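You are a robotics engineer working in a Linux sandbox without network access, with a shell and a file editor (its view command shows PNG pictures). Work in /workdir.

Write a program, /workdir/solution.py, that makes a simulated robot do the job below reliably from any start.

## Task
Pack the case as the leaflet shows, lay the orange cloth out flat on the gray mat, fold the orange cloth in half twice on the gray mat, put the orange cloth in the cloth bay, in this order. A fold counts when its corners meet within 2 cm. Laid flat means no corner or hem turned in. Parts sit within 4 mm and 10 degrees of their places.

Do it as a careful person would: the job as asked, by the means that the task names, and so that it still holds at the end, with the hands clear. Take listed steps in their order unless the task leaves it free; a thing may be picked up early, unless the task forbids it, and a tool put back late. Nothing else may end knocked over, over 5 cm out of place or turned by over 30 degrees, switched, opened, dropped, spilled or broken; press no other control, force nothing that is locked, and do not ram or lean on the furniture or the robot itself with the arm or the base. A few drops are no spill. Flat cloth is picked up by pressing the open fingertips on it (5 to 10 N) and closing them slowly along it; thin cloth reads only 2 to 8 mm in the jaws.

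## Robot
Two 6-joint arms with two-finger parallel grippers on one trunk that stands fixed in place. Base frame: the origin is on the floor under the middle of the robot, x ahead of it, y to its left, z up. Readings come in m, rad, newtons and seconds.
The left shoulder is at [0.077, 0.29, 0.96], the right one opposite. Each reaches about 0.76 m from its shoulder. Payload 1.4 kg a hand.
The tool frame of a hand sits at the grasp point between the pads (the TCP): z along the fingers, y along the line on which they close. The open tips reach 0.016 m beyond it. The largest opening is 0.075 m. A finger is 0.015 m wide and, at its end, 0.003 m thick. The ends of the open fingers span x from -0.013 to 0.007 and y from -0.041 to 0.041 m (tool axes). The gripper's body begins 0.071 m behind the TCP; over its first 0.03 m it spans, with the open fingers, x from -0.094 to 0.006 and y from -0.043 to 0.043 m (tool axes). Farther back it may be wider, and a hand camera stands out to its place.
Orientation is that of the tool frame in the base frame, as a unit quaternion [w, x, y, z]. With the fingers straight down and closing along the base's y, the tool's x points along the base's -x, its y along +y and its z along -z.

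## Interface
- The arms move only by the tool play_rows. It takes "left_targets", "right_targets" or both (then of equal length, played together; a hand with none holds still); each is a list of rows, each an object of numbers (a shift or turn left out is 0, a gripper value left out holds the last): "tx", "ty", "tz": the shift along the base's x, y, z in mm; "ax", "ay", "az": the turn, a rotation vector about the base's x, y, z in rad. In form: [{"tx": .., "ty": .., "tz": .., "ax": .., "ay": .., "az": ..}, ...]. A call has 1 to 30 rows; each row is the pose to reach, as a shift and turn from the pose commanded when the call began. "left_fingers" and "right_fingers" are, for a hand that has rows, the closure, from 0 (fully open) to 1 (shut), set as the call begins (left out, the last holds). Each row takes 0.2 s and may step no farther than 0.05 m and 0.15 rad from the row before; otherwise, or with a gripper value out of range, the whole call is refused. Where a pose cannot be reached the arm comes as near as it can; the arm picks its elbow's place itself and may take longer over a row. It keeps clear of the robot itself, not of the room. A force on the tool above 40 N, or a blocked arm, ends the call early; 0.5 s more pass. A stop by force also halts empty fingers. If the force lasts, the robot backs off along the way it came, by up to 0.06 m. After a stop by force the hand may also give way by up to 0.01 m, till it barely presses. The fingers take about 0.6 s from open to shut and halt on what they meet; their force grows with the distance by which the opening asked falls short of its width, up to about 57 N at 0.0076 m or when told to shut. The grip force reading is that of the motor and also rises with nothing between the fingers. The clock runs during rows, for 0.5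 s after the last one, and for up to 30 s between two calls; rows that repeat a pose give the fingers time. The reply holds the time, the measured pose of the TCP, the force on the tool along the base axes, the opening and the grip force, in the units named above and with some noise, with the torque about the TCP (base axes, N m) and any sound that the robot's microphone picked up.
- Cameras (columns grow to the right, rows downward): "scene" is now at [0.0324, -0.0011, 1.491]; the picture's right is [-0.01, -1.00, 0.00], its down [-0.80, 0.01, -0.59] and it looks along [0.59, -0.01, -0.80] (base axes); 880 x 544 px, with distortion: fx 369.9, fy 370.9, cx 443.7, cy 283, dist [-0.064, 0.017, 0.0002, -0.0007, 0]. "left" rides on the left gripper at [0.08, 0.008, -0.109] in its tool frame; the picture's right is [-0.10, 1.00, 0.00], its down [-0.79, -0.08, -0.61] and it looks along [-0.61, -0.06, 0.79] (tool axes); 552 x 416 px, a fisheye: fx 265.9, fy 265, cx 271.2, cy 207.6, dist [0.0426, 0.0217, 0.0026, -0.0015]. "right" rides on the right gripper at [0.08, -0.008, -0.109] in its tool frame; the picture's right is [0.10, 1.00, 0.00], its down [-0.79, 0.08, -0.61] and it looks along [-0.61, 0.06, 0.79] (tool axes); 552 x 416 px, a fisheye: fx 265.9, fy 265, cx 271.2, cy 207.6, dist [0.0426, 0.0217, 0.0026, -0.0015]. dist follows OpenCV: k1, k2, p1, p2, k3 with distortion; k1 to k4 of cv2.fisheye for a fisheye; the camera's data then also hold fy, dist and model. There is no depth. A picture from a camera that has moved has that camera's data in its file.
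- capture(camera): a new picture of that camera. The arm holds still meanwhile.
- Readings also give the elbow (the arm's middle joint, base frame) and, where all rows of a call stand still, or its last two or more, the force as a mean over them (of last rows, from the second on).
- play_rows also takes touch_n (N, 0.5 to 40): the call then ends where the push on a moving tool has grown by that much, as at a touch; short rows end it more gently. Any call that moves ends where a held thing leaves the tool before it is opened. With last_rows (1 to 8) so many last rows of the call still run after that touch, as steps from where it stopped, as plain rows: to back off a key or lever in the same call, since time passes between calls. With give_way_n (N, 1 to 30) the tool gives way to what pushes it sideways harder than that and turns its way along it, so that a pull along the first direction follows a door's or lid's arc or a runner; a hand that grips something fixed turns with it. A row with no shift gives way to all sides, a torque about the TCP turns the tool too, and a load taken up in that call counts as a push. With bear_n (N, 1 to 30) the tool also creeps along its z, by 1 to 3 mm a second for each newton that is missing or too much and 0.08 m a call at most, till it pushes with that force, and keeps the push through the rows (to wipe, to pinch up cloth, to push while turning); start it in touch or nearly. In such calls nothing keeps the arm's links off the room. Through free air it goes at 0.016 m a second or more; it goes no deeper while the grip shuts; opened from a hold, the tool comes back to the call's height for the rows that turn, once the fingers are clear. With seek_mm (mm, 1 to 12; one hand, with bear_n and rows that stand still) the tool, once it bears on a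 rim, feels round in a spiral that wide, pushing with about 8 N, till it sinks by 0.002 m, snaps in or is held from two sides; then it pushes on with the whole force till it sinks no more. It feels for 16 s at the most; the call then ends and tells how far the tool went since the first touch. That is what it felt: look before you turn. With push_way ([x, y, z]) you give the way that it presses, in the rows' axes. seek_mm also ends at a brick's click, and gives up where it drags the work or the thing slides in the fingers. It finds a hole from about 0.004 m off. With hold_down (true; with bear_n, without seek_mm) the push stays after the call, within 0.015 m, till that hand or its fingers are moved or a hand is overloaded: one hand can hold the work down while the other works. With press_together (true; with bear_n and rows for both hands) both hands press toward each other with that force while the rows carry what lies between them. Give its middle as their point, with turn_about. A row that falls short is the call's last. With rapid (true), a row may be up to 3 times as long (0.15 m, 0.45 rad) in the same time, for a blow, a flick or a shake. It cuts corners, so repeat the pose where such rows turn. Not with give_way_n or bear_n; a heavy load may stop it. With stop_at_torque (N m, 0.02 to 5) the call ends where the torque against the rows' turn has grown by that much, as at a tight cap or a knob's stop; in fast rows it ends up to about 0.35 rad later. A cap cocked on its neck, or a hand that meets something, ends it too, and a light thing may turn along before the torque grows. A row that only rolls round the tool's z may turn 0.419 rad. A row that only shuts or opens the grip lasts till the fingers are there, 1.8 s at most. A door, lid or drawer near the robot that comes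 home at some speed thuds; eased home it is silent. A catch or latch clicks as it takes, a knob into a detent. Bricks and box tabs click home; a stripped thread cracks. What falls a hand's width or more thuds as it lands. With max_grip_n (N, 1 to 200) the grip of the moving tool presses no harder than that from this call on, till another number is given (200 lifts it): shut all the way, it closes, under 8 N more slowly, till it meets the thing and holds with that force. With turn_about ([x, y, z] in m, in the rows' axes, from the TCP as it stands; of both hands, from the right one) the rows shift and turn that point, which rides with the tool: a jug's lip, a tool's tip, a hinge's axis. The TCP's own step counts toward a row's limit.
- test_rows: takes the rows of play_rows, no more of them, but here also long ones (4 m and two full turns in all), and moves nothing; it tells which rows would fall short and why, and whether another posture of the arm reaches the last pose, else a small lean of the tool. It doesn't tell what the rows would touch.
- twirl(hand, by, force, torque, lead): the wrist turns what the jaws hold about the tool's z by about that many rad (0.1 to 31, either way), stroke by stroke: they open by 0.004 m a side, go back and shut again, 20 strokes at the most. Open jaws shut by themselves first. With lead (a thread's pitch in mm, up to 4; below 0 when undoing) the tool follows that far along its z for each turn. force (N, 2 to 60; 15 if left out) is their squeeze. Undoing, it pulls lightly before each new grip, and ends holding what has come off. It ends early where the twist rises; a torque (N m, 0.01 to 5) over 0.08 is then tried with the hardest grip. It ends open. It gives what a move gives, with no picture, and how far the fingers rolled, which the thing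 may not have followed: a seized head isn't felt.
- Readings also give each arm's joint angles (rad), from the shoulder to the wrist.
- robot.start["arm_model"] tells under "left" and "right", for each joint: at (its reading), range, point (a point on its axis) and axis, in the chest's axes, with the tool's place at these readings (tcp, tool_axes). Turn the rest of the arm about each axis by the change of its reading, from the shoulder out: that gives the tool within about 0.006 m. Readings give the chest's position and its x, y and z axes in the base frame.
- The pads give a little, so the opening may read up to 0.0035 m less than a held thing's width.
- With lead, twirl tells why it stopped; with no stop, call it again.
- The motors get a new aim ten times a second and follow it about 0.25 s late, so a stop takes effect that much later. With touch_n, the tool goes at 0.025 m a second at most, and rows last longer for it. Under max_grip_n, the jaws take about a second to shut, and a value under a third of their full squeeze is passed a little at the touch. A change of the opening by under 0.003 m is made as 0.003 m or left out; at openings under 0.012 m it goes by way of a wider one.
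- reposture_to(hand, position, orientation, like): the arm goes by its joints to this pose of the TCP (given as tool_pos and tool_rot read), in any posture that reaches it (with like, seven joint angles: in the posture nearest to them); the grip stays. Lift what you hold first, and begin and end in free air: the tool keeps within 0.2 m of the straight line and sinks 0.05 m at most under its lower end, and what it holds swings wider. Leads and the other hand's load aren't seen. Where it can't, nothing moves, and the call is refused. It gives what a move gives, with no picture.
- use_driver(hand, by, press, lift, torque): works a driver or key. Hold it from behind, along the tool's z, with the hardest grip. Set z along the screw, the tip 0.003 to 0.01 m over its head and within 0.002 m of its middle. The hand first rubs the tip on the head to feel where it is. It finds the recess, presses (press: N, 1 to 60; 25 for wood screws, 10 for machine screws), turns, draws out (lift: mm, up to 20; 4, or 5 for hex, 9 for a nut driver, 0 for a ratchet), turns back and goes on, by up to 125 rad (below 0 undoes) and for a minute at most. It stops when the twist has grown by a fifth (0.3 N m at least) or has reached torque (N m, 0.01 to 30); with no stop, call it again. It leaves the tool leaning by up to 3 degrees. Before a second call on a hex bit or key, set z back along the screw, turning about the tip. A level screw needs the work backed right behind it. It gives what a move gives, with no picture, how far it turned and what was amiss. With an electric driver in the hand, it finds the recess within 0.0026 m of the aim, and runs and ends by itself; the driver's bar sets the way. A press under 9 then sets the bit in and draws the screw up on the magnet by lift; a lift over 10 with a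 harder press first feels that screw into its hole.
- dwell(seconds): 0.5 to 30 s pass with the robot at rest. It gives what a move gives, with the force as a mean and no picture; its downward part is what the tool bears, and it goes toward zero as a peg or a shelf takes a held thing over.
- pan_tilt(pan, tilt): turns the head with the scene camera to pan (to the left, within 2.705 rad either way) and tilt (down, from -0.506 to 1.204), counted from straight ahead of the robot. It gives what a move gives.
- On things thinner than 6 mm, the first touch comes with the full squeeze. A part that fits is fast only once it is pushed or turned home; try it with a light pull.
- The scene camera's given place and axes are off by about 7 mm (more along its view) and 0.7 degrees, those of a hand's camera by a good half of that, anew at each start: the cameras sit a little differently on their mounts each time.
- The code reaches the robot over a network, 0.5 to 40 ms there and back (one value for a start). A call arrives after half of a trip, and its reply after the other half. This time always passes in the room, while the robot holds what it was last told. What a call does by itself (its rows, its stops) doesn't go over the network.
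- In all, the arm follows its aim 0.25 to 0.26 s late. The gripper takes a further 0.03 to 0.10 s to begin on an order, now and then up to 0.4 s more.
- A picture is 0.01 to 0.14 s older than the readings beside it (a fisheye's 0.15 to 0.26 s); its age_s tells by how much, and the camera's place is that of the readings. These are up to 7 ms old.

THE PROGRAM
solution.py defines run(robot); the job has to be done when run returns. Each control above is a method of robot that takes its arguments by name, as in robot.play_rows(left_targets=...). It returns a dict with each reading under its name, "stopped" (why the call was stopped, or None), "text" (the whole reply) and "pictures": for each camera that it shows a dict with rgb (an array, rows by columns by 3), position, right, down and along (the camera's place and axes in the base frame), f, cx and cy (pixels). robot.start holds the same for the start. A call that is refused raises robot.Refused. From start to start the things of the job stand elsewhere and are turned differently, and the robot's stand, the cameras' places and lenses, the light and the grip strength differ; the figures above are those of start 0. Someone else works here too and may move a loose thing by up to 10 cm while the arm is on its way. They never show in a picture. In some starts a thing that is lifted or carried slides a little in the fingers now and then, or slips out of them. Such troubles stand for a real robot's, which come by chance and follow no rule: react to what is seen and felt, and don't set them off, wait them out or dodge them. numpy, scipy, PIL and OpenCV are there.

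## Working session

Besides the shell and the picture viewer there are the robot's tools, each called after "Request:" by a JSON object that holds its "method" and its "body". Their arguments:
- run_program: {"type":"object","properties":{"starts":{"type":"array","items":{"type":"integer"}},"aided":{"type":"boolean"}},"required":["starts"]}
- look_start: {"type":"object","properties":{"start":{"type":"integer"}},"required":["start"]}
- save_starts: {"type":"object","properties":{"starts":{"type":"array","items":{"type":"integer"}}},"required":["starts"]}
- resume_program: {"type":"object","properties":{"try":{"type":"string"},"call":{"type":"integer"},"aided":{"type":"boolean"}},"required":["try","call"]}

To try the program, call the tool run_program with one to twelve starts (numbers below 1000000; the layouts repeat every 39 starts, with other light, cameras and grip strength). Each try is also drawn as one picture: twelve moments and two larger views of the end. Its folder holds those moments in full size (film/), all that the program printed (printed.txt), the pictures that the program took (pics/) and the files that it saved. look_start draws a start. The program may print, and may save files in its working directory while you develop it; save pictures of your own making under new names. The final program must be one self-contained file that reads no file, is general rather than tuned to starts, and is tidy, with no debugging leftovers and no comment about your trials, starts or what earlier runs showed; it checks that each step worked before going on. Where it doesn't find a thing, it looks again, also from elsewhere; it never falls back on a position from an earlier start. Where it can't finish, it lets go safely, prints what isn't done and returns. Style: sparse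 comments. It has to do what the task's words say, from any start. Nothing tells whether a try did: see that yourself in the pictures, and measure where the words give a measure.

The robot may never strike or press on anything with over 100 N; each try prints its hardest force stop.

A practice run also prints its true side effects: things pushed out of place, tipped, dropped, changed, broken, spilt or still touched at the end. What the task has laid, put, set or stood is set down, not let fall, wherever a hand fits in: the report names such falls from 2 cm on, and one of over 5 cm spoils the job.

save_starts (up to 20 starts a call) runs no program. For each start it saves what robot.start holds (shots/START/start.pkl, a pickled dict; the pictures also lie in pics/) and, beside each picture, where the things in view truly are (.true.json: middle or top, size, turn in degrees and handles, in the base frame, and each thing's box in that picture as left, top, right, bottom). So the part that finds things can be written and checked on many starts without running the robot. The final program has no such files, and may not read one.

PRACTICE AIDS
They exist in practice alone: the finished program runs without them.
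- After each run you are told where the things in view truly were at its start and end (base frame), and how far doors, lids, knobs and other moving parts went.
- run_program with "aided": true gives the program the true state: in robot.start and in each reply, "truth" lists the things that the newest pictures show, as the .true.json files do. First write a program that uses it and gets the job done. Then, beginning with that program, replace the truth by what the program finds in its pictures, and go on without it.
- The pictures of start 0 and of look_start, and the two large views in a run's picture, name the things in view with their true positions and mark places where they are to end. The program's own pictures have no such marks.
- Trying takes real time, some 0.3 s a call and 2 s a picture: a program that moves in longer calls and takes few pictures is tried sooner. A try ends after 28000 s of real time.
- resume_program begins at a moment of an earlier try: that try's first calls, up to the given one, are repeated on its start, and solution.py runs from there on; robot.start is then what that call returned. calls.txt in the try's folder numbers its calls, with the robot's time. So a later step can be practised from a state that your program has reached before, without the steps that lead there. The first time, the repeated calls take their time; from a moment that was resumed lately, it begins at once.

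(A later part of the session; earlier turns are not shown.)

```bash
cd /workdir && cat src/c_arm.py
```

```text
OPEN, TIP = 0.075, 0.016
# A finger's outline: (tool x, distance outward from its inner face, tool z).
FINGER_BACK = np.array([[0.0053, 0.0028, 0.0154], [0.0054, 0.0076, -0.0116], [0.0059, 0.0231, -0.0504]])
FINGER_FACE = np.array([[0.0043, 0.0004, 0.0165], [-0.0078, -0.0002, 0.0135], [-0.0466, 0.0019, -0.0303]])
FINGER_ROOT = np.array([[0.006, 0.025, -0.066], [0.006, 0.0, -0.066], [-0.075, 0.0, -0.066], [-0.075, 0.025, -0.066]])
CAMERA_AT = {"left": vec(0.080, 0.008, -0.1096), "right": vec(0.080, -0.008, -0.1096)}


def on_finger(points, side, width):
    return points * (1, side, 1) + (0, side * width / 2, 0)


def finger_edges(width):
    edges = []
    for side in (-1, 1):
        back, face = on_finger(FINGER_BACK, side, width), on_finger(FINGER_FACE, side, width)
        edges += [line_edge(back[k], back[k + 1], (0, side, 0), ANY, count) for k, count in enumerate((10, 22))]
        edges += [line_edge(face[k], face[k + 1], (0, -side, 0), ANY, count) for k, count in enumerate((4, 20))]
        edges.append(np.tile(np.r_[(back[0] + face[0]) / 2, 0, 1, 0, UP, ANY, 0], (3, 1)))
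    return np.vstack(edges)


def twist_rates(point, origin, axes=np.eye(3)):
    """How a pose at the point moves with shifts along, and turns about, the axes through the origin."""
    return np.block([[axes, np.cross(axes.T, point - origin).T], [np.zeros((3, 3)), axes]])


class Arm:
    """One arm: its readings, its commanded pose and a learnt map from readings to the tool's true pose."""

    # Spreads of the joints' zeros, sag and play; the base, the links and the tool; a passing local error.
    DOUBT = np.r_[[0.05] * 6, [0.03] * 6, [0.002] * 6, [0.015] * 6,
                  ([0.002] * 3 + [0.004] * 3) * 4, [0.002] * 3, [0.008] * 3, [0.0005] * 3, [0.002] * 3]

    def __init__(self, name, start):
        self.name = name
        self.side = 1 if name == "left" else -1
        self.chain = Chain(start["arm_model"][name], pose(start["chest position"], np.array(start["chest axes"]).T))
        self.base = self.chain.points[0]
        self.q, self.heading = self.chain.home, np.zeros(6)
        self.lag = vec(0.005, 0.010, 0.009, 0.007, 0.005, 0.008)
        self.forget()
        self.take(start)
        self.command, self.aimed, self.way = self.chain.tool.copy(), self.q, np.zeros(6)
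        self.told_mount = inverse(self.command) @ View(start["pictures"][name]).told
        self.mount = pose(CAMERA_AT[name], self.told_mount[:3, :3])

    def forget(self):
        self.errors, self.cov = np.zeros(len(self.DOUBT)), np.diag(self.DOUBT ** 2)

    def recall(self, view):
        """Takes up the readings at which a picture was made."""
        self.set_reading(self.chain.forward(view.q)[0], view.q)
        self.heading, self.width = view.heading, view.opening

    def take(self, reply):
        """Takes in the readings of a reply."""
        w, x, y, z = reply[self.name + "_tool_rot"]
        self.width = reply[self.name + "_gripper_width"]
        self.squeeze = reply[self.name + "_gripper_force"]
        self.force = np.array(reply.get(self.name + "_mean force", reply[self.name + "_contact_force"]), float)
        joints = np.array(reply[self.name + "_joint angles"])[self.chain.used]
        self.set_reading(pose(reply[self.name + "_tool_pos"], Rotation.from_quat([x, y, z, w]).as_matrix()), joints)

    def set_reading(self, T, near):
        q = self.chain.solve(T, near)[0]
        keep = np.exp(-norm(q - self.q) / 0.6)
        self.errors[-6:] *= keep
        self.cov[-6:] *= keep
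        self.cov[:, -6:] *= keep
        self.cov[-6:, -6:] += np.diag(self.DOUBT[-6:] ** 2) * (1 - keep ** 2)
        self.heading = np.clip(self.heading + (q - self.q) / 0.01, -1, 1)
        self.q, self.read = q, T

    def rest_at(self, command):
        """Goes on from where the arm stands, after a move that did not end where it was aimed."""
        self.command, self.aimed = command, self.q
        self.way = np.clip((self.chain.solve(command, self.q)[0] - self.q) / self.lag, -1, 1)

    def _model(self, q, heading):
        """The true tool pose at these readings, its Jacobian and its rates by the learnt errors."""
        T, J, points = self.chain.forward(q)
        masses = np.array([points[2], points[3], apply(T, (-0.035, 0, -0.09))])
        share = np.array([[0, 0, 0], [0.8, 0.8, 1], [0, 0.8, 1], [0, 0, 1], [0, 0, 1], [0, 0, 1]])
        lever = np.sum(share[..., None] * (masses - points[:, None]), 1)
        load = np.sum(J[3:].T * np.cross(lever, -UP), 1) / 0.3 - (0, 2, 1.6, 0, 0, 0)
        e = self.errors
        T, J, points = self.chain.forward(q + e[:6] + e[6:12] * load + e[12:18] * heading)
        at = T[:3, 3]
        rates = [J, J * load, J * heading, twist_rates(at, self.base)]
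        for i in range(1, 5):
            axis, link = J[3:, i], unit(np.cross(J[3:, i], np.cross(points[i + 1] - points[i], J[3:, i])))
            rates.append(twist_rates(at, points[i], np.c_[axis, link, np.cross(axis, link)]))
        rates = np.hstack(rates + [twist_rates(at, at, T[:3, :3]), np.eye(6)])
        return nudged(T, rates[:, 18:] @ e[18:]), J, rates

    def true_at(self, q):
        return self._model(q, self.heading)[0]

    @property
    def T(self):
        return self.true_at(self.q)

    @property
    def at(self):
        return self.T[:3, 3]

    def doubt(self):
        rates = self._model(self.q, self.heading)[2]
        return rates @ self.cov @ rates.T

    def learn(self, T, information):
        """Takes in a measured true pose of the tool."""
        noise = np.linalg.inv(information + np.eye(6)) + spread(0.0002, 0.0008)
        before = self.errors.copy()
        for _ in range(3):
            guess, _, rates = self._model(self.q, self.heading)
            gain = self.cov @ rates.T @ np.linalg.inv(rates @ self.cov @ rates.T + noise)
            self.errors = before + gain @ (gap(guess, T) + rates @ (self.errors - before))
        self.cov = self.cov - gain @ rates @ self.cov
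        self.cov = (self.cov + self.cov.T) / 2

    def joints_for(self, T, near=None):
        """The readings at which the tool truly has this pose, and their margin to the joints' ends."""
        if near is None:
            near = self.guess(T)
        aim, margin = self.chain.forward(near)[0], -1.0
        for _ in range(4):
            miss = gap(self.true_at(near), T)
            aim = nudged(aim, miss)
            near, margin = self.chain.solve(aim, near)
            if norm(miss) < 0.004 or margin <= -1:
                break
        return near, margin

    def guess(self, T):
        """Joint angles from which the solver finds the elbow-up posture."""
        q, bend, _ = self.chain.postures(T)
        return q[0] - self.errors[:6] + vec(0, -0.5, 1, -0.5, 0, 0) * max(0.5 - bend[0], 0)

    def ease(self, T):
        """How far the joints stay from their ends and the elbow from straight at this pose; negative: out of reach."""
        q, margin = self.joints_for(T)
        shoulder, elbow, wrist = self.chain.forward(q)[2][1:4]
        return min(margin - 0.06, np.arccos(unit(elbow - shoulder) @ unit(wrist - elbow)) - 0.4)

    def hide_fingers(self, view):
        T, width = view.T @ inverse(self.mount), view.opening
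        for side in (-1, 1):
            view.cover(apply(T, on_finger(np.vstack([FINGER_BACK[:2], FINGER_FACE]), side, width)), 2)
            view.cover(apply(T, on_finger(np.vstack([FINGER_BACK[1:], FINGER_FACE[2:], FINGER_ROOT]), side, width)))
        rail = np.array([(0.008, y, -0.064) for y in np.linspace(-0.065, 0.065, 5)]
                        + [(0.008, y, -0.16) for y in (-0.06, 0.0, 0.06)])
        view.cover(apply(T, rail))

    def fit_mount(self, views):
        """Finds where the camera sits from the fingers' outline in its pictures."""
        T, cov = pose(self.mount[:3, 3]), spread(0.004, 0.005)
        for view in views:
            view.T = self.mount

        def edges_of(moved, view):
            return placed(finger_edges(view.opening), moved @ inverse(T))

        fit = Fit(views, edges_of, search_pose(views, edges_of, T, cov), cov, (4, 3, 2, 2), T)
        if fit.share > 0.4:
            self.mount = T @ inverse(fit.T) @ self.mount
        return fit.share > 0.4


class Unfinished(Exception):
    """A step that could not be done."""


class Rig:
    """The robot, moved and seen in the frame of the workplace."""

    ROW_KEYS = ("tx", "ty", "tz", "ax", "ay", "az")

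    def __init__(self, robot):
        self.robot = robot
        self.arms = {name: Arm(name, robot.start) for name in HANDS}
        self.left, self.right = self.arms["left"], self.arms["right"]
        self.site, self.reply, self.scene_fix = None, robot.start, np.eye(4)

    def _take(self, reply):
        self.reply = reply
        for arm in self.arms.values():
            arm.take(reply)
        return reply

    def _rows(self, arm, poses):
        return [dict(zip(self.ROW_KEYS, map(float, gap(arm.command, T) * (1e3, 1e3, 1e3, 1, 1, 1)))) for T in poses]

    @staticmethod
    def _commands(arm, path, pace):
        """Poses to command for a path of joint angles, each joint led by what its friction holds it back."""
        poses, last, way = [], arm.command, arm.way
        for before, q in zip([arm.aimed] + path, path):
            way = np.clip(way + (q - before) / 0.0015, -1, 1)
            T = arm.chain.forward(q + arm.lag * way)[0]
            step = gap(last, T)
            last = nudged(last, step / max(1.0, norm(step[:3]) / 0.049 / pace, norm(step[3:]) / 0.148 / pace))
            poses.append(last)
        return poses, way

    def play(self, paths, opening=None, free=True, **options):
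        """Plays paths of joint angles, {arm: [q, ...]}; returns why it stopped, or None."""
        count = max(len(path) for path in paths.values())
        for first in range(0, count, 30):
            call, plans = dict(options), {}
            for arm, path in paths.items():
                path = (list(path) + [path[-1]] * count)[first:min(first + 30, count)]
                plans[arm] = (arm.command, path[-1], *self._commands(arm, path, 3 if options.get("rapid") else 1))
                call[arm.name + "_targets"] = self._rows(arm, plans[arm][2])
                width = opening.get(arm) if isinstance(opening, dict) else opening
                if width is not None:
                    call[arm.name + "_fingers"] = float(np.clip(1 - width / OPEN, 0, 1))
            reply = self._take(self.robot.play_rows(**call))
            stopped = reply["stopped"] or ("as far as the arm can" in reply["text"] and "the arm fell short") or None
            for arm, (began, goal, poses, way) in plans.items():
                if stopped:
                    arm.rest_at(arm.read if "measured" in stopped else self._command_at_stop(arm, [began] + poses))
                else:
                    arm.command, arm.aimed, arm.way = poses[-1], goal, way
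                    if free:
                        self._trim(arm, goal)
            if stopped:
                return stopped
        return None

    @staticmethod
    def _command_at_stop(arm, poses):
        line = np.array([T[:3, 3] for T in poses])
        nearest = poses[int(np.argmin(np.linalg.norm(line - arm.read[:3, 3], axis=1)))]
        way = unit(line[-1] - line[0])
        return shifted(nearest, way * (way @ (arm.read[:3, 3] - nearest[:3, 3])))

    @staticmethod
    def _trim(arm, goal):
        """Puts a part of the last miss down to a commanded pose that is not where it was thought to be."""
        miss = gap(arm.chain.forward(goal)[0], arm.read)
        arm.command = nudged(arm.command, miss * (0.8 if norm(miss[:3]) > 0.006 else 0.25))

    @staticmethod
    def counts(marks, step):
        """Rows needed between the poses, each a step (or 3.5 times that in rad) long."""
        ways = [gap(a, b) for a, b in zip(marks, marks[1:])]
        return [int(np.ceil(max(norm(way[:3]) / step, norm(way[3:]) / min(3.5 * step + 0.02, 0.12), 1e-6)))
                for way in ways]

    def line(self, arm, poses, step=0.03, start=None, counts=None):
        """Joint angles along straight lines through the poses."""
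        path, q = [], arm.aimed if start is None else start
        marks = [arm.true_at(q)] + list(poses)
        for now, T, count in zip(marks, poses, self.counts(marks, step) if counts is None else counts):
            for k in range(count):
                q, margin = arm.joints_for(nudged(now, gap(now, T) * (k + 1) / count), q)
                if margin < -0.03:
                    raise Unfinished("a pose is out of the %s arm's reach" % arm.name)
                path.append(q)
        return path

    def lines(self, routes, step=0.03, rest=0):
        """Paths that take the arms through their poses, {arm: [T, ...]}, in step with each other."""
        counts = np.max([self.counts([arm.true_at(arm.aimed)] + poses, step) for arm, poses in routes.items()], 0)
        paths = {arm: self.line(arm, poses, counts=counts) for arm, poses in routes.items()}
        return {arm: path + path[-1:] * rest for arm, path in paths.items()}

    def swing(self, arm, T, step=0.04, start=None):
        """Joint angles along an easy arc to the pose."""
        q = arm.aimed if start is None else start
        goal, margin = arm.joints_for(T)
        if margin < -0.03:
            raise Unfinished("a pose is out of the %s arm's reach" % arm.name)
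        marks = [arm.chain.forward(q + (goal - q) * s)[0] for s in np.linspace(0, 1, 7)]
        ways = np.array([gap(a, b) for a, b in zip(marks, marks[1:])])
        cost = np.maximum(np.linalg.norm(ways[:, :3], axis=1) / step, np.linalg.norm(ways[:, 3:], axis=1) / (3 * step))
        count = int(np.ceil(6 * cost.max() + 1e-6))
        return [q + (goal - q) * s for s in np.r_[np.arange(1, count), count - 0.3, count] / count]

    def move(self, arm, poses, step=0.03, opening=None, rest=0, **options):
        path = self.line(arm, poses, step)
        return self.play({arm: path + path[-1:] * rest}, opening, **options)

    def go(self, goals, opening=None, step=0.04):
        return self.play({arm: (path := self.swing(arm, T, step)) + path[-1:] for arm, T in goals.items()}, opening)

    def hold(self, arms, opening=None, rows=1, **options):
        """Stands still, so that the fingers can act."""
        call = dict(options)
        for arm in arms:
            call[arm.name + "_targets"] = [{"tx": 0.0}] * rows
            if opening is not None:
                call[arm.name + "_fingers"] = float(np.clip(1 - opening / OPEN, 0, 1))
        return self._take(self.robot.play_rows(**call))

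    def line_up(self, arm, T, tolerance, tries=4):
        """Comes down onto a pose by the same short way each time, aiming off by what it missed the time before."""
        aim, aside = T, 0.002 * unit(np.cross(UP, T[:3, 3] - arm.base))
        for _ in range(tries):
            top = shifted(aim, aside + 0.007 * UP)
            stopped = self.move(arm, [top, top, shifted(aim, 0.004 * UP), aim], 0.02, rest=1, free=False)
            miss = gap(arm.T, T)
            log('   line up', miss * 1000)  # DEV
            if stopped or norm(miss[:3] * (1, 1, 0.4)) < tolerance:
                break
            aim = nudged(aim, miss * (0.85 if norm(miss[:3]) > 0.0025 else 0.4))
        return stopped

    def reachable(self, arm, path):
        """Whether the robot itself finds these joint angles in reach and clear of its own body."""
        picks = [path[i] for i in np.unique(np.linspace(0, len(path) - 1, 30).astype(int))]
        rows = self._rows(arm, [arm.chain.forward(q)[0] for q in picks])
        try:
            return "short" not in self.robot.test_rows(**{arm.name + "_targets": rows})["text"]
        except self.robot.Refused:
            return False

    def snapshot(self, arm):
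        view = View(self.robot.capture(camera=arm.name)["pictures"][arm.name])
        arm.set_reading(view.told @ inverse(arm.told_mount), arm.q)
        view.q, view.heading, view.opening = arm.q, arm.heading, arm.width
        return view

    def look(self, arm, covers=(), pressing=False):
        """A picture from the arm's camera. The fixtures in it refine what is known of the arm, unless a load bends it."""
        return self.register(arm, self.snapshot(arm), covers, pressing)

    def register(self, arm, view, covers=(), pressing=False):
        view.T = arm.T @ arm.mount
        arm.hide_fingers(view)
        open_view = view.blind
        for body in covers:
            view.cover(body)
        cov = 2 * arm.doubt() + (spread(0.003, 0.012) if pressing else spread(0.0007, 0.003))
        vague = np.sqrt(np.trace(cov[3:, 3:])) > 0.014
        fit = self.site.locate(view, arm.at, cov, search=vague)
        if not fit.good and not vague:
            fit = self.site.locate(view, arm.at, 9 * cov, search=True)
        if fit.good and not pressing:
            arm.learn(view.T @ inverse(arm.mount), fit.information / 2)
            view.T = arm.T @ arm.mount
        view.tool, view.blind, view.located = view.T @ inverse(arm.mount), open_view, fit.good
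        return view

    def scene(self):
        view = View(self.robot.capture(camera="scene")["pictures"]["scene"])
        view.T = view.told @ self.scene_fix
        if self.site is None:
            self.site = Site(view)
        else:
            self.site.locate(view, apply(self.site.poses["case"], TABLE_Z * UP), spread(0.003, 0.004))
        self.scene_fix = inverse(view.told) @ view.T
        return view

    def face(self, point):
        """Turns the head to a point."""
        way = point - View(self.robot.start["pictures"]["scene"]).eye
        tilt = np.arctan2(-way[2], np.hypot(way[0], way[1]))
        self._take(self.robot.pan_tilt(pan=float(np.arctan2(way[1], way[0])), tilt=float(min(tilt, 1.2))))

    def park(self, arms, opening=None):
        """Swings the arms out to the sides, out of the scene camera's way."""
        self.go({arm: pose(arm.base * (1, 1, 0) + (0.05, 0.27 * arm.side, 0.96), facing_down(1.4 * arm.side))
                 for arm in arms}, opening)

    def hover(self, arm, point, yaw=0.0, lean=0.0):
        """The most upright pose in reach at a point; yaw and lean count from the arm's own direction."""
        bearing = np.arctan2(*(point - arm.base)[1::-1])
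        for extra in np.arange(0.0, 1.0, 0.1):
            T = pose(point, rot_z(bearing) @ rot([0, -lean - extra, 0]) @ facing_down(yaw))
            if arm.ease(T) > 0.06:
                break
        return T

    def calibrate(self):
        """Finds the fixtures, then learns each arm's errors from pictures of them. Returns all the views."""
        self.go({arm: shifted(arm.T, (0, 0, max(0.0, 0.97 - arm.at[2]))) for arm in self.arms.values()}, OPEN)
        self.park(self.arms.values())
        for point in ((0.36, -0.14), (0.4, 0.0), (0.33, -0.25), (0.3, -0.1)):
            self.face(vec(*point, TABLE_Z))
            self.site = None
            overview = self.scene()
            if self.site.found:
                break
        else:
            raise Unfinished("the case and the mat were not found")
        case, mat = self.site.poses["case"], self.site.poses["mat"]
        tours = {
            self.right: [(case, (-0.03, -0.03, 0.93), 0.0, 0.075), (case, (-0.05, 0.02, 0.88), 0.9, 0.05),
                         (case, (0.06, -0.21, 0.95), 0.5, 0.075), (case, (-0.02, -0.25, 0.95), -0.9, 0.04),
                         (case, (-0.04, -0.26, 0.96), 1.2, 0.075)],
            self.left: [(mat, (-0.03, -0.17, 0.95), -0.5, 0.075), (mat, (-0.02, -0.1, 0.9), 0.3, 0.04),
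                        (mat, (0.02, 0.0, 0.96), 0.0, 0.06), (mat, (-0.04, 0.1, 0.92), -1.0, 0.075)]}
        views = {}
        for arm, tour in tours.items():
            views[arm] = []
            for frame, point, yaw, opening in tour:
                self.go({arm: self.hover(arm, apply(frame, point), yaw)}, opening)
                views[arm].append(self.snapshot(arm))
            self.park([arm], OPEN)
        for arm in tours:
            if not arm.fit_mount(views[arm]):
                raise Unfinished("the %s hand's fingers were not made out" % arm.name)
        for final in (False, True):
            for arm in tours:
                arm.forget()
                for view in views[arm]:
                    arm.recall(view)
                    self.register(arm, view)
                arm.take(self.reply)
            located = [overview] + [view for arm in tours for view in views[arm] if view.located]
            for _ in range(0 if final else 3):
                self.site.adjust(located)
        self.scene_fix = inverse(overview.told) @ overview.T
        if any(sum(view.located for view in views[arm]) < 2 for arm in tours):
            raise Unfinished("the hands' cameras did not find the case and the mat")
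        return [overview] + views[self.right]
```

```bash
cd /workdir && cat src/g_pack.py src/f_plan.py
```

```text
POCKET_DEPTH = 0.0173
# The leaflet's steps: part, its place in the case, its turn there, the height at which it starts to go in.
LEAFLET = [
    [("splicing roll", (*SHORT_PEG[:2], FOAM_Z), 0.0, SHORT_PEG[2]),
     ("red leader roll", (*TALL_PEG[:2], FOAM_Z), 0.0, TALL_PEG[2]),
     ("splicing block", (*SLOT, FOAM_Z - POCKET_DEPTH), np.pi / 2, FOAM_Z)],
    [("oil bottle", (*POCKETS["oil bottle"][:2], FOAM_Z - POCKET_DEPTH), 0.0, FOAM_Z),
     ("head brush", (*POCKETS["head brush"][:2], FOAM_Z - POCKET_DEPTH), 0.0, FOAM_Z),
     ("green leader roll", (*TALL_PEG[:2], FOAM_Z + 0.016), 0.0, TALL_PEG[2])],
    [("swab tube", (*POCKETS["swab tube"][:2], FOAM_Z - POCKET_DEPTH), 0.0, FOAM_Z),
     ("cleaner bottle", (*POCKETS["cleaner bottle"][:2], FOAM_Z - POCKET_DEPTH), 0.0, FOAM_Z)]]
SURE, LET_GO = 0.72, 0.002
# Where to aim beside a part's place, try after try, in mm along the tool's x and y.
TRIES = ((0, 0), (0, 0), (-1.3, 0), (1.3, 0), (-2.6, 0), (2.6, 0), (0, 1.2), (0, -1.2))


class Part:
    def __init__(self, name, place, turn, mouth):
        self.name, self.shape, self.place, self.mouth = name, SHAPES[name], pose(place, rot_z(turn)), mouth
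        self.T, self.packed = None, False

    @property
    def centre(self):
        return apply(self.T, self.shape.height / 2 * UP)

    @property
    def upright(self):
        return self.T[2, 2] > 0.8

    def body(self, T=None):
        return apply(self.T if T is None else T, self.shape.hull)


class Setback(Exception):
    """An attempt that failed and can be made again."""


class Packer:
    """Packs the parts into the case with the right arm."""

    def __init__(self, rig):
        self.rig, self.arm, self.site = rig, rig.right, rig.site
        self.steps = [[Part(*row) for row in step] for step in LEAFLET]
        self.parts = [part for step in self.steps for part in step]
        self.held, self.load, self.outline = None, None, None

    def others(self, part=None):
        return [other for other in self.parts if other is not part and other.T is not None]

    def goal(self, part):
        return self.site.poses["case"] @ part.place

    def look(self, part=None, pressing=False):
        """A picture from the hand, with what stands before the given part marked as hiding it."""
        bodies = [other.body()[::4] for other in self.others(part)]
        own = [] if part is None else [part.body() if self.load is None else apply(self.arm.T, self.load)]
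        view = self.rig.look(self.arm, bodies + own, pressing)
        for body, behind in itertools.product(bodies, own):
            if norm(body.mean(0) - view.eye) < norm(behind.mean(0) - view.eye) and body[:, 2].max() > behind[:, 2].min():
                view.cover(body, 2)
        return view

    # Finding the parts

    def adopt(self, part, views, spots, floor=SURE):
        """Looks for the part at these spots; takes the best sighting that is sure and not inside another part."""
        taken = [other.centre for other in self.others(part)]
        for sighting in seek(views, self.site, part.shape, spots):
            if sighting.score > floor and all(norm(sighting.centre - centre) > 0.015 for centre in taken):
                part.T, part.packed = sighting.T, False
                log('found', part.name, sighting.centre, 'up', sighting.T[2, 2], sighting.colour, sighting.fit.share)  # DEV
                if isinstance(part.shape, Block):
                    self.find_groove(part, views)
                return True
        return False

    @staticmethod
    def find_groove(part, views):
        flipped = part.T @ pose(part.shape.height * UP, rot([np.pi, 0, 0]))
        this, other = (part.shape.grooved(views, T) for T in (part.T, flipped))
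        if (0.08 if this is None else this) < (0.08 if other is None else other):
            part.T = flipped

    def survey(self, views=None):
        """Finds the parts whose places are not known: beside the case first, then all over the table."""
        near = [(0.06, -0.21, 0.5), (-0.02, -0.25, -0.9), (-0.04, -0.26, 1.2), (-0.06, -0.17, -1.4)]
        wide = [(0.0, -0.02, 0.0), (-0.02, 0.05, 1.0), (0.05, -0.3, -1.4), (0.04, -0.12, 1.4)]
        for stops, spots in (([], table_spots(self.site)), (near, table_spots(self.site)),
                             (wide, np.vstack([table_spots(self.site), table_spots(self.site, (-0.2, 0.16), (-0.11, 0.5))]))):
            if stops or views:
                views = list(views or []) if stops is not near else []
                for x, y, yaw in stops:
                    self.travel(self.rig.hover(self.arm, apply(self.site.poses["case"], (x, y, 0.95)), yaw), OPEN)
                    views.append(self.look())
                if stops is wide:
                    self.rig.park([self.arm])
                    self.rig.face(apply(self.site.poses["case"], (0, -0.1, TABLE_Z)))
                    views.append(self.rig.scene())
                for part in self.parts:
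                    if part.T is None and not self.sits(part, views):
                        self.adopt(part, views, spots)
            if all(part.T is not None for part in self.parts):
                return

    def keep_track(self, view, part):
        """Forgets the places of the loose parts near this one that are no longer where they were."""
        for other in self.others():
            if not other.packed and norm(other.centre - part.centre) < 0.14:
                colour, sight = (float(v[0]) for v in likeness([view], self.site, other.shape, other.T))
                if sight > 0.8 and colour < 0.0:
                    seen = sight_near([view], self.site, other.shape, other.T)
                    log('not as before', other.name, colour, sight, seen.colour, seen.fit.share, (seen.centre - other.centre) * 1000)  # DEV
                    if seen.fit.share < 0.45 or norm(seen.centre - other.centre) > 0.005:
                        other.T = None

    def sits(self, part, views):
        """Whether the views show the part at its place."""
        goal = self.goal(part)
        seen = Sighting(views, self.site, part.shape, goal, spread(0.0012, 0.03), above=FOAM_Z)
        log('sits', part.name, gap(goal, seen.T) * 1000, seen.colour, seen.fit.share, seen.sight) if seen.score > 0 else 0  # DEV
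        if seen.score > 0.5:
            part.T, part.packed = goal, True
        return seen.score > 0.5

    # Moving

    def travel(self, T, opening=None, then=()):
        """Straight up over all the parts, across to above the pose, and down through it and any further poses."""
        arm, rig = self.arm, self.rig
        for height in CLEAR_Z + np.arange(0.0, 0.1, 0.02):
            start, end = (lifted(P, OPEN, self.load, height) for P in (arm.T, T))
            path = rig.line(arm, [start if arm.ease(start) > -0.06 else lifted(arm.T, OPEN, self.load)], 0.025)
            across = rig.swing(arm, end if arm.ease(end) > -0.06 else lifted(T, OPEN, self.load), start=path[-1])
            if all(norm(gap(P, lifted(P, OPEN, self.load, CLEAR_Z - 0.012))) < 1e-6 for P in map(arm.true_at, across)):
                break
        if opening is not None and opening > arm.width and norm(gap(arm.T, start)) > 0.01:
            self.checked(rig.play({arm: path}))
            path = []
        path += across + rig.line(arm, [T, *then], 0.02, across[-1])
        self.checked(rig.play({arm: path + path[-1:]}, opening))

    @staticmethod
    def checked(stopped):
        if stopped:
            raise Setback(stopped)

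    def plan(self, part, barred=(), aside=False):
        """A grasp and the tool's poses to pick and to place: in the case if it can be, else at a better spot."""
        shape, planner = part.shape, Planner(self.arm, Room(self.site, [p.body()[::3] for p in self.others(part)]))
        planner.barred = list(barred)
        spins = [pose(np.zeros(3), rot_z(angle)) for angle in shape.spins]

        def spots(axes):
            return [(T := self.standing(shape, spot, rot_z(yaw) @ axes),
                     cost + 4 * (norm(T[:2, 2]) - T[:2, 2] @ unit(self.arm.base[:2] - T[:2, 3])))
                    for spot, cost in self.free_spots(part) for yaw in np.arange(12) * np.pi / 6]

        if part.upright:
            ways = (shape, plain_grasps(shape), [part.T @ spin for spin in spins])
            home = [(shifted(self.goal(part), LET_GO * UP) @ spin, 0.0) for spin in spins]
            return (not aside and planner.carry(*ways, home)) or planner.carry(*ways, spots(np.eye(3)))
        overturned = part.T[2, 2] < -0.8
        lying = rot(np.cross(vec(0, 1, 0) if overturned else unit(part.T[2, :3] * (1, 1, 0)), UP) * np.pi / 2)
        ways = (shape, turning_grasps(shape, part.T), [part.T])
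        return ((not overturned and planner.carry(*ways, spots(np.eye(3)), 1.0))
                or planner.carry(*ways, spots(lying), 1.0))

    def standing(self, shape, spot, axes):
        T = pose(spot, axes) @ pose(-shape.height / 2 * UP)
        return shifted(T, (spot[2] - apply(T, shape.hull)[:, 2].min()) * UP)

    def free_spots(self, part):
        """A few level places with room around them, each with a cost."""
        spots = table_spots(self.site, (-0.14, 0.13), (-0.36, 0.07))[::7]
        ring = ring_edge(np.zeros(3), 0.045, ANY, 12)[:, :3]
        level = np.abs(self.site.floor(spots[:, None] + ring) - spots[:, 2:]).max(1) < 0.001
        spots = spots[level & (spots[:, 2] < FOAM_Z)]
        room = np.min([np.linalg.norm((spots - other.centre)[:, :2], axis=1) for other in self.others(part)], 0)
        costs = (20 * np.maximum(0.13 - room, 0) + 1.0 * self.site.within("case", spots, CASE_HALF)
                 + 6 * np.abs(np.linalg.norm((spots - self.arm.base)[:, :2], axis=1) - 0.35))
        order = np.argsort(costs + 100 * (room < 0.07))
        return [(spots[k], costs[k]) for k in order[apart(spots[order], 0.06, 3)]]

    def choose(self, part, aside=False):
        """A plan that the robot itself finds clear of its own body, or None."""
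        barred = []
        while len(barred) < 12 and (found := self.plan(part, barred, aside)):
            blocked = [T for T in found[2:] if not self.rig.reachable(
                self.arm, self.rig.swing(self.arm, lifted(T, OPEN)) + [self.arm.joints_for(T)[0]])]
            log('plan', part.name, found[0], [np.r_[T[:3, 3], np.arccos(-T[2, 2]), np.arctan2(-T[1, 0], -T[0, 0])].round(3).tolist() for T in found[2:]], 'blocked', len(blocked))  # DEV
            if not blocked:
                return (part, *found[1:])
            barred += blocked
        return None

    def next_move(self, part):
        """The plan for this part or, where it is hemmed in, for moving a neighbour aside."""
        for other in sorted(self.others(), key=lambda other: norm(other.centre - part.centre)):
            if not other.packed and norm(other.centre - part.centre) < 0.13:
                if move := self.choose(other, aside=other is not part):
                    return move
        part.T = None
        raise Setback("no grasp of the %s is in reach" % part.name)

    def pick(self, part, grasp, pick):
        arm, rig = self.arm, self.rig
        top = part.body()[:, 2].max()
        for height in (CLEAR_Z, top + 0.012):
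            high = lifted(pick, OPEN, z=height)
            if height < CLEAR_Z:
                self.checked(rig.move(arm, [high], 0.02, rest=1))
            else:
                self.travel(high, grasp.opening)
            view, known = self.look(part), len(self.others())
            self.keep_track(view, part)
            if len(self.others()) < known:
                raise Setback("a part was moved")
            seen = sight_near([view], self.site, part.shape, part.T)
            log('near', part.name, (seen.centre - part.centre) * 1000, seen.colour, seen.fit.share, seen.sight, view.located)  # DEV
            if seen.score > 0.55 and seen.sight > 0.4:
                T = aligned(seen.T, part.T, part.shape)
                part.T, pick = T, T @ inverse(part.T) @ pick
        self.checked(rig.line_up(arm, pick, 0.0014))
        rig.hold([arm], 0.0, 2)
        log('grip', arm.width, grasp.width, arm.squeeze, gap(pick, arm.T) * 1000)  # DEV
        if not -0.006 < arm.width - grasp.width < 0.004:
            self.let_go(part, grasp.opening)
            raise Setback("the %s was not gripped" % part.name)
        held = inverse(arm.T) @ part.T
        self.keep(part, shifted(held, (0, -apply(held, apply(grasp.T, PAD))[1], 0)))
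        self.anchor(part, self.look(part), part.T[2, 3])

    def keep(self, part, held):
        self.held, self.load = held, apply(held, part.shape.hull[::4])

    def anchor(self, part, view, z):
        """Learns how the part sits in the fingers, from a picture in which it rests at a known height."""
        T = view.tool @ self.held
        seen = Sighting([view], self.site, part.shape, shifted(T, (z - T[2, 3]) * UP),
                        spread((0.002, 0.002, 0.0002), (0.003, 0.003, 0.02)))
        log('anchor', part.name, gap(self.held, inverse(view.tool) @ seen.T) * 1000, seen.colour, seen.fit.share, view.located)  # DEV
        self.keep(part, inverse(view.tool) @ seen.T)
        self.trace(part, view)

    def trace(self, part, view):
        T = view.tool @ self.held
        self.outline = placed(traced(view, part.shape.edges(T, view)), inverse(T))

    def watch(self, part, grasp, pressing=False):
        """Looks whether the part has slid in the fingers since; returns the view."""
        if self.arm.width < grasp.width - 0.007:
            self.let_go(part, OPEN)
            raise Setback("the %s slipped out" % part.name)
        view = self.look(part, pressing)
        if len(self.outline) < 14:
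            self.trace(part, view)
        T, axes = view.tool @ self.held, np.kron(np.eye(2), view.tool[:3, :3])
        cov = axes @ spread((0.006, 0.0005, 0.007), (0.01, 0.15, 0.02)) @ axes.T

        def edges_of(P, _):
            return placed(self.outline, P)

        still = Fit([view], edges_of, T, 1e-6 * cov, (2,))
        log('   still', still.share, len(self.outline), view.located)  # DEV
        if still.share < 0.6 and still.expected > 12:
            slid = Fit([view], edges_of, search_pose([view], edges_of, T, cov), cov, (4, 3, 2), T, 0.3)
            log('   slid?', slid.share, gap(self.held, inverse(view.tool) @ slid.T) * 1000)  # DEV
            if slid.share > max(still.share + 0.25, 0.55):
                self.keep(part, inverse(view.tool) @ slid.T)
        return view

    def let_go(self, part, opening):
        self.rig.hold([self.arm], opening, 2)
        self.load, part.T = None, None
        self.rig.move(self.arm, [shifted(self.arm.T, 0.015 * UP)], 0.008, free=False)
        self.rig.move(self.arm, [lifted(self.arm.T, opening)], 0.025)

    def tool_for(self, part, T, z):
        """The tool's pose that holds the part at this pose, raised or lowered to this height."""
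        T = aligned(T, self.arm.T @ self.held, part.shape)
        return shifted(T, (z - T[2, 3]) * UP) @ inverse(self.held)

    def sink(self, depth, rock=0.0):
        """Goes straight on down, rocking the part about its middle if asked."""
        arm = self.arm
        low, pivot = shifted(arm.true_at(arm.aimed), -depth * UP), pose(arm.at - 0.025 * UP)
        turns = [(rock * np.cos(a), rock * np.sin(a), 0) for a in np.arange(9) * np.pi / 2] if rock else []
        self.checked(self.rig.move(arm, [low] + [pivot @ pose(np.zeros(3), rot(turn)) @ inverse(pivot) @ low
                                                 for turn in turns] + [low], 0.004, rest=1, free=False))

    def enter(self, part, grasp, goal, may_anchor):
        """One try at the mouth of the part's place; tells whether the part went in."""
        arm, rig = self.arm, self.rig
        for _ in range(2):
            self.checked(rig.line_up(arm, self.tool_for(part, goal, part.mouth + 0.003), 0.0009))
            self.watch(part, grasp)
            miss = gap(arm.T, self.tool_for(part, goal, part.mouth + 0.003))
            log('miss', miss * 1000)  # DEV
            if norm(miss[:2]) < 0.001:
                break
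        self.sink(0.01 - miss[2])
        log('pushed', gap(arm.T, self.tool_for(part, goal, part.mouth - 0.007)) * 1000, arm.force)  # DEV
        if (arm.T @ self.held)[2, 3] < part.mouth - 0.0055:
            return True
        view = self.watch(part, grasp, pressing=True)
        depth = part.mouth - (view.tool @ self.held)[2, 3]
        log('depth', depth * 1000, gap(view.tool, self.tool_for(part, goal, part.mouth)) * 1000)  # DEV
        if depth < 0.0035 and view.located and may_anchor:
            self.anchor(part, view, part.mouth)
        return depth >= 0.0035

    def seat(self, part, grasp, goal):
        """Lowers the entered part to the bottom; tells whether it got there."""
        arm = self.arm
        self.sink((arm.true_at(arm.aimed) @ self.held)[2, 3] - goal[2, 3])
        for rock in (0.0, 0.03, 0.06):
            if rock:
                self.sink(0.003, rock)
            height = (self.watch(part, grasp, pressing=True).tool @ self.held)[2, 3] - goal[2, 3]
            log('down', height * 1000, ((arm.T @ self.held)[2, 3] - goal[2, 3]) * 1000, arm.force)  # DEV
            if height < 0.003:
                return True
        return False

    def insert(self, part, grasp, goal):
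        arm = self.arm
        self.travel(shifted(goal, (part.mouth + 0.014 - goal[2, 3]) * UP) @ inverse(self.held))
        self.watch(part, grasp)
        for k, (x, y) in enumerate(TRIES):
            aim = shifted(goal, (x * unit(np.cross(arm.T[:3, 1], UP)) + y * arm.T[:3, 1]) / 1000)
            if self.enter(part, grasp, aim, k == 0) and self.seat(part, grasp, goal):
                self.let_go(part, grasp.letting_go)
                if not self.sits(part, [self.look()]):
                    raise Setback("the %s is not at its place" % part.name)
                return
            self.checked(self.rig.move(arm, [self.tool_for(part, aim, part.mouth + 0.008)], 0.008, free=False))
        raise Setback("the %s does not go in" % part.name)

    def set_down(self, part, grasp, T):
        self.travel(shifted(T, 0.016 * UP) @ inverse(self.held))
        self.watch(part, grasp)
        self.checked(self.rig.line_up(self.arm, self.tool_for(part, T, T[2, 3] + 0.003), 0.002))
        self.sink((self.arm.T @ self.held)[2, 3] - T[2, 3] + 0.001)
        self.let_go(part, grasp.opening)
        part.T = T

    def carry(self, part, grasp, pick, place):
        """Takes the part to its place in the case or to another spot; after a setback, back to where it stood."""
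        part.T = pick @ inverse(grasp.T)
        self.pick(part, grasp, pick)
        target, origin = place @ inverse(grasp.T), self.arm.T @ self.held
        try:
            if norm((target - self.goal(part))[:3, 3]) < 2 * LET_GO:
                self.insert(part, grasp, shifted(target, -LET_GO * UP))
            else:
                self.set_down(part, grasp, target)
        finally:
            if self.load is not None:
                self.set_down(part, grasp, origin)

    def pack(self, part):
        for _ in range(9):
            try:
                if any(other.T is None for other in self.parts):
                    self.survey()
                if part.packed:
                    return
                if part.T is None:
                    raise Unfinished("the %s was not found" % part.name)
                self.carry(*self.next_move(part))
            except Setback as setback:
                log('SETBACK', setback)  # DEV
                print("Trying again:", setback)
                if self.load is not None:
                    raise Unfinished("a part could not be set down") from setback
        if not part.packed:
            raise Unfinished("the %s is not packed" % part.name)


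def aligned(T, like, shape):
    """The pose T of a part, spun about its own axis, if it is round, to lie as near as it can to another."""
    if isinstance(shape, Block):
        return T
    own = T[:3, :3].T @ like[:3, :3]
    return T @ pose(np.zeros(3), rot_z(np.arctan2(own[1, 0] - own[0, 1], own[0, 0] + own[1, 1])))


PAD = vec(-0.002, 0.0, 0.009)
# A finger along tool z, from its root to its tip: z, how far it spans toward -x, its thickness.
FINGER_SIZE = np.array([[-0.078, -0.050, -0.012, TIP], [-0.094, -0.065, -0.030, -0.008], [0.028, 0.023, 0.0076, 0.003]])
CLEAR_Z = 0.86


def outside(*gaps):
    gaps = np.array(gaps)
    return np.linalg.norm(np.maximum(gaps, 0), axis=0) + np.minimum(gaps.max(0), 0)


def hand_gap(points, width):
    """Distances of points in the tool's frame from the fingers, the gripper's body, the wrist and the camera."""
    x, y, z = points.T
    span, thickness = (np.interp(z, FINGER_SIZE[0], size) for size in FINGER_SIZE[1:])
    out = np.abs(y) - width / 2
    return np.min([outside(0.75 * (span - x), x - 0.006, -out, 0.9 * (out - thickness), z - TIP, -0.078 - z),
                   outside(-0.094 - x, x - 0.006, np.abs(y) - 0.05, z + 0.068, -0.135 - z),
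                   outside(np.hypot(x + 0.044, y) - 0.04, z + 0.1, -0.26 - z),
                   np.sqrt((x - np.clip(x, 0, 0.086)) ** 2 + y ** 2 + (z + 0.116) ** 2) - 0.018], 0)


def hand_outline(width):
    """Points of the hand that could touch a floor, in the tool's frame."""
    z = np.linspace(-0.078, TIP, 12)
    span, thickness = (np.interp(z, FINGER_SIZE[0], size) for size in FINGER_SIZE[1:])
    fingers = [np.c_[x, side * (width / 2 + out), z] for x in (span, 0 * z + 0.006) for side in (-1, 1)
               for out in (0 * z, thickness)]
    camera = [(0.086 + 0.017 * np.sin(a), y, 0.017 * np.cos(a) - 0.116) for a in (0, 0.8, 1.6) for y in (-0.02, 0.02)]
    return np.vstack(fingers + [camera, list(itertools.product((-0.094,), (-0.04, 0.04), (-0.07, -0.135)))])


class Room:
    """What the hand has to keep clear of."""

    def __init__(self, site, bodies=()):
        self.site = site
        y, z = np.mgrid[-0.39:0.5:0.015, 0:0.27:0.015].reshape(2, -1)
        keep = (y > -0.13) | ((y < -0.16) & (z < 0.13))
        leaflet_and_shirt = np.c_[np.where(y > -0.13, 0.18 + 0.36 * z, 0.2 + 0.5 * z), y, TABLE_Z + z][keep]
        pegs = [ring_edge(top, PEG_RADIUS, ANY, 12)[:, :3] for top in (TALL_PEG, SHORT_PEG)]
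        stand = np.vstack([np.mgrid[0.04:0.166:0.0125, -0.44:0.441:0.011, 0.863:0.864].reshape(3, -1).T,
                           np.mgrid[0.165:0.166, -0.44:0.441:0.011, 0.815:0.86:0.012].reshape(3, -1).T])
        self.points = np.vstack([apply(site.poses["case"], np.vstack([leaflet_and_shirt, *pegs])), stand, *bodies])

    def clearance(self, T, width, near=None):
        """How far the hand at this pose stays from things, and how far above its least height over the floor."""
        points = self.points if near is None else near
        outline = hand_outline(width)
        low = apply(T, outline) - (0.0025 + 0.04 * np.maximum(-outline[:, 2:], 0)) * UP
        low = low[low[:, 2] < RIM_Z + 0.01]
        around = low + 0.003 * np.array([[[1, 1, 0]], [[1, -1, 0]], [[-1, 1, 0]], [[-1, -1, 0]]])
        return (np.min(hand_gap(apply(inverse(T), points), width), initial=0.05),
                np.min(low[:, 2] - self.site.floor(around), initial=0.01))

    def over_case(self, T, width):
        """Whether the hand at this pose stays above the case and its board."""
        points = apply(T, hand_outline(width)) + 0.005 * np.array([[[1, 1, 0]], [[1, -1, 0]], [[-1, 1, 0]], [[-1, -1, 0]]])
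        floor = self.site.floor(points)
        return not np.any((floor > BAY_Z * self.site.within("case", points, CASE_HALF)) & (floor > TABLE_Z)
                          & (points[..., 2] < floor + 0.004))

    def around(self, point, reach=0.2):
        return self.points[np.linalg.norm(self.points - point, axis=1) < reach]


def lifted(T, width, load=None, z=CLEAR_Z):
    """The pose straight above at which the hand and its load (points in the tool's frame) stay over this height."""
    points = hand_outline(width) if load is None else np.vstack([hand_outline(width), load])
    return shifted(T, max(0.0, z - apply(T, points)[:, 2].min()) * UP)


class Grasp:
    """A way to hold a part: the tool's pose in the part's frame."""

    def __init__(self, point, axes, width, cost=0.0):
        self.T, self.width, self.cost = pose(point, axes) @ pose(-PAD), width, cost
        self.opening = min(width + 0.02, OPEN)
        self.letting_go = min(width + 0.012, OPEN)


def plain_grasps(shape):
    ways = [(0.0, 2 * shape.radius, 0.0)]
    if isinstance(shape, Block):
        ways.append((np.pi / 2, 2 * shape.half[0], 3.0))
    return [Grasp(height * UP, facing_down(yaw, lean), width, cost + 0.3 * k + 0.5 * (lean < 0))
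            for yaw, width, cost in ways for k, height in enumerate(shape.holds)
            for lean in (0, 0.15, 0.3, 0.42, 0.55, -0.15, -0.3, -0.42, -0.55)]


def turning_grasps(shape, T):
    """Grasps of a part that is off its foot, to carry it level or, by a quarter turn, to right it."""
    up = T[2, :3]
    if isinstance(shape, Block):
        points, width, yaws = np.outer((0.015, 0.021), UP), 2 * shape.half[0], (-np.pi / 2, np.pi / 2)
    else:
        bearing = np.arctan2(up[1], up[0])
        points, width, yaws = np.outer(shape.holds, UP), 2 * shape.radius, (bearing, bearing + np.pi)
    return [Grasp(point + back * up, facing_down(yaw, lean), width, 100 * back)
            for point in points for back in (0.0, 0.003, 0.005) for yaw in yaws
            for lean in np.arange(-np.pi, np.pi, np.pi / 24)]


class Planner:
    """Chooses the grasp and the tool's poses for carrying a part from one pose to one of several others."""

    def __init__(self, arm, room):
        self.arm, self.room, self.barred = arm, room, []

    def _ranked(self, poses, width, load, steepest):
        ranked, near = [], {}
        for T, cost in poses:
            tilt = np.arccos(np.clip(-T[2, 2], -1, 1))
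            if tilt > steepest or any(norm(gap(T, other)) < 0.01 for other in self.barred):
                continue
            cell = tuple(T[:2, 3] // 0.05)
            if cell not in near:
                near[cell] = self.room.around(T[:3, 3], 0.25)
            aside, above = self.room.clearance(T, width, near[cell])
            if aside > 0.002 and above > -0.0005:
                facing = unit(self.arm.base[:2] - T[:2, 3]) @ unit(T[:2, 0])
                ranked.append([cost + 3 * tilt ** 2 + 8 * max(0.0, 1 - aside / 0.018) ** 2 + 0.3 * (1 - facing),
                               T, lifted(T, width, load)])
        return sorted(ranked, key=lambda entry: entry[0])

    def _reached(self, ranked, limit):
        best = (limit, None)
        for cost, T, high in ranked:
            if cost >= best[0]:
                break
            ease = self.arm.ease(T)
            ease = min(ease, self.arm.ease(high)) if ease > 0 else ease
            if ease > 0:
                best = min(best, (cost + 3 * max(0.0, 1 - ease / 0.3) ** 2, T), key=lambda entry: entry[0])
        return best

    def carry(self, shape, grasps, sources, goals, steepest=0.7):
        """The cheapest (cost, grasp, tool pose to pick, tool pose to place), or None. Goals come with a cost each."""
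        options = []
        for grasp in grasps:
            load = apply(inverse(grasp.T), shape.hull[::5])
            picks = self._ranked([(T @ grasp.T, 0.0) for T in sources], grasp.opening, load, steepest)
            places = picks and self._ranked([(T @ grasp.T, cost) for T, cost in goals], grasp.letting_go, load, steepest)
            if places:
                options.append((grasp.cost + picks[0][0] + places[0][0], grasp, picks, places))
        best = (np.inf, None)
        for least, grasp, picks, places in sorted(options, key=lambda option: option[0]):
            if least >= best[0]:
                break
            pick_cost, pick = self._reached(picks, best[0] - least + picks[0][0])
            if pick is not None:
                place_cost, place = self._reached(places, best[0] - grasp.cost - pick_cost)
                if place is not None:
                    best = (grasp.cost + pick_cost + place_cost, grasp, pick, place)
        return best if best[1] else None
```

```bash
cd /workdir && cat /tmp/x.py; echo ------; cat /tmp/common.py; echo ------; cat /tmp/t1.py; cat fl.sh mk.sh; ls runs | tail -30
```

```text
PICS=1
def experiment(robot):
    rig=quick(robot); H=Hands(rig,[]); S=Spreader(H); H.stand_by(H.arms); sm=0; last=0
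    for n in range(6):
      try:
        o=H.survey(True); q=o.quad()
        if q and o.area>0.96*SIDE**2 and sides_of(q).min()>0.256: log('FLAT'); checkpoint('flat',rig); return
        if q and o.area>0.8*SIDE**2 and sides_of(q).min()>0.225 and max(c.flaw for c in q)<4 and (sm<2 or (sm<4 and o.area>last+0.0005)):
            k=int(norm(q[0].point-q[2].point)>norm(q[1].point-q[3].point)) if sm==0 else 1-k
            last=o.area; sm+=1; log('DO smooth'); S.smooth(S.smoothing(q[k],q[k+2]))
        else: sm=0; S.rearrange(o)
        checkpoint('s%d'%n,rig)
      except Setback as e: log('SETBACK',e); H.stand_by(H.arms)
    H.survey(True)
------
PICS=0
PRESS=3.0
def trues(F,o):
    own=F.truth[0]; true={}
    log('area',o.area,[(((c.point-F.mat)*1000).astype(int)[:2].tolist(),round(np.degrees(c.angle)),round(float(c.flaw),1)) for c in o.corners],'sides',np.linalg.norm(own-np.roll(own,1,0),axis=1),np.linalg.norm(own[:2]-own[2:],axis=1))
    for k in range(4):
        c=min(o.corners,key=lambda c:norm((c.point-own[k])[:2]))
        if norm((c.point-own[k])[:2])<0.012: true[k]=c
    log('true',list(true)); return true
def grip(c,other):
    return max((Grip(c,h) for h in (0,1)),key=lambda g:g.along@(other.point-c.point))
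def quad(o):
    """far left, far right, near right, near left"""
    return [max(o.corners,key=lambda c:c.point@vec(x,y,0)) for x,y in ((1,1),(1,-1),(-1,-1),(-1,1))]
class G:
    def __init__(s,p,into): s.point=p; s.into=into; s.closing=heading_of(into)
def shots(F,note,arms=()):
    F.rig.scene(); true_cloth(F.rig,note)
    for a in arms: F.rig.robot.capture(camera=a.name)
def slide(F,H,k,way,newtons):
    F.rig.play({arm:[pressing(arm,H.pose(arm,k,share*way-0.004*UP),newtons) for share in np.r_[np.linspace(0,1,6),1]] for arm in H.arms},free=False)
    for a in H.arms: log('  slid',a.name,(apply(a.T,NIB)-H.routes[a][k])*1000,a.force)
RUN=int(os.path.basename(os.getcwd())[:3]) if START>=0 else 0
def shut(F,H,newtons=7.0,slow=False):
    rig=F.rig; F.press(H,newtons)
    for a in H.arms: rig.robot.capture(camera=a.name)
    rig.hold(H.arms,0.0,1,**({'max_grip_n':7} if slow else {}))
    if slow: rig.hold(H.arms,0.0,1,max_grip_n=200)
    rig.play(rig.lines(H.poses([0],0.001*UP),rest=1),free=False)
    for a in H.arms: log('  shut',a.name,a.width,a.squeeze)
def hands(F,arms):
    for a in arms: F.rig.robot.capture(camera=a.name)
def rolled(H,arm,into,roll):
    """outer finger lower"""
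    T=H.pose(arm,0); s=np.sign(T[:3,1]@into)
    for sg in (1,-1):
        A=H.angles[arm][0]+(0,0,sg*roll); R=nib_poses(vec(0,0,0),A)[0][:3,:3]
        if (s*R[2,1])*np.sign(roll)>0 or roll==0: H.angles[arm][0]=A; return
def plough(F,H,into,run,steps,newtons=7.0):
    rig=F.rig; J=H.opening; F.press(H,newtons); hands(F,H.arms)
    for k in range(1,steps+1):
        rig.play({a:[pressing(a,H.pose(a,0,into[a]*run[a]*k/steps-0.002*UP),newtons)] for a in H.arms},J*(1-k/steps),free=False)
        if k==steps//2: hands(F,H.arms)
    for a in H.arms: H.routes[a]=H.routes[a]+into[a]*run[a]
    rig.play(rig.lines(H.poses([0],0.001*UP),rest=1),free=False)
    for a in H.arms: log('  shut',a.name,a.width,a.squeeze)
def sweep(F,H,outs,opening,run,lift):
    rig=F.rig; rig.hold(H.arms,opening,1); shots(F,'opened',H.arms)
    rig.play(rig.lines({a:[H.pose(a,-1,lift*UP+s*run*outs[a]) for s in (0.2,0.6,1)] for a in H.arms},0.01,1),free=False); shots(F,'swept',H.arms)
    for a in H.arms: H.routes[a]=H.routes[a]+run*outs[a]
    F.withdraw(H)
def arc(p,q,height,end=0.005):
    runs=vec(0,0.08,0.24,0.42,0.58,0.74,0.9,1); hs=vec(0,0.25,0.62,0.94,1,0.72,0.3,0)
    return p+np.outer(runs,q-p)+np.outer(hs*height+end*runs,UP)
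def iron(F,H,outs,aparts,run,lift=0.001,newtons=2.5):
    rig=F.rig; rig.hold(H.arms,0.02,1); shots(F,'opened')
    rig.play(rig.lines({a:[H.pose(a,-1,lift*UP+s*run*outs[a]) for s in (0.5,1)] for a in H.arms},0.01,1),free=False); shots(F,'swept',H.arms)
    low={a:run*outs[a]+(TABLE_Z-H.routes[a][-1][2])*UP for a in H.arms}
    rig.play({a:[pressing(a,H.pose(a,-1,low[a]+s*aparts[a]),n) for s,n in ((0,0),(0,newtons),(0,newtons),(0.5,newtons),(1,newtons),(1,newtons))] for a in H.arms},free=False); shots(F,'ironed',H.arms)
    for a in H.arms: log('  slid',a.name,(apply(a.T,NIB)-H.routes[a][-1])*1000,a.force)
    for a in H.arms: H.routes[a]=H.routes[a]+run*outs[a]+aparts[a]*0.6
    rig.play(rig.lines(H.poses([-1],0.03*UP),0.015,1),free=False); shots(F,'raised',H.arms)
------
from dev import *
os.environ['L']='1'
for s in (19,33,0):
    rig,views,d=load_rig('runs/030_start%d/cp_s0.pkl'%s); H=Hands(rig,[]); S=Spreader(H); V=pickle.load(open('runs/030_start%d/views.pkl'%s,'rb')); vs=unpack_views([V[25],V[26],V[27]]); o=Outline(vs[0],rig.site); o.compare([Outline(v,rig.site) for v in vs[1:]]); t=time.time()
    S.lay=S.drag=(lambda h:print([h.angles[a][[0,-3,-1]].round(2).tolist() for a in h.arms])); S.rearrange(o); print(s,time.time()-t)
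#!/bin/bash
for d in runs/$1_*; do echo "== $d"; grep -E "${2:-TRUE|area|DO |SETBACK|STOP|SHORT|FLAT|Error|stretch|wall}" $d/log.txt | sed 's/  */ /g; s/TRUE open/open/; s/00 top/ top/; s/corners//; s/, /,/g' | cut -c1-${W:-200}; done
#!/bin/bash
cat /workdir/src/[a-y]_*.py /workdir/devtail.py $1 > /workdir/solution.py; python3 -m py_compile /workdir/solution.py; date
014_start4
014_start8
015_start0
015_start1
015_start11
015_start33
016_start0
016_start1
016_start11
016_start33
017_start11
017_start19
017_start33
017_start7
018_start19
019_start7
020_start7
021_start7
022_start7
023_start7
024_start7
025_start7
026_start7
027_start7
028_start7
029_start7
030_start0
030_start19
030_start33
030_start4
```

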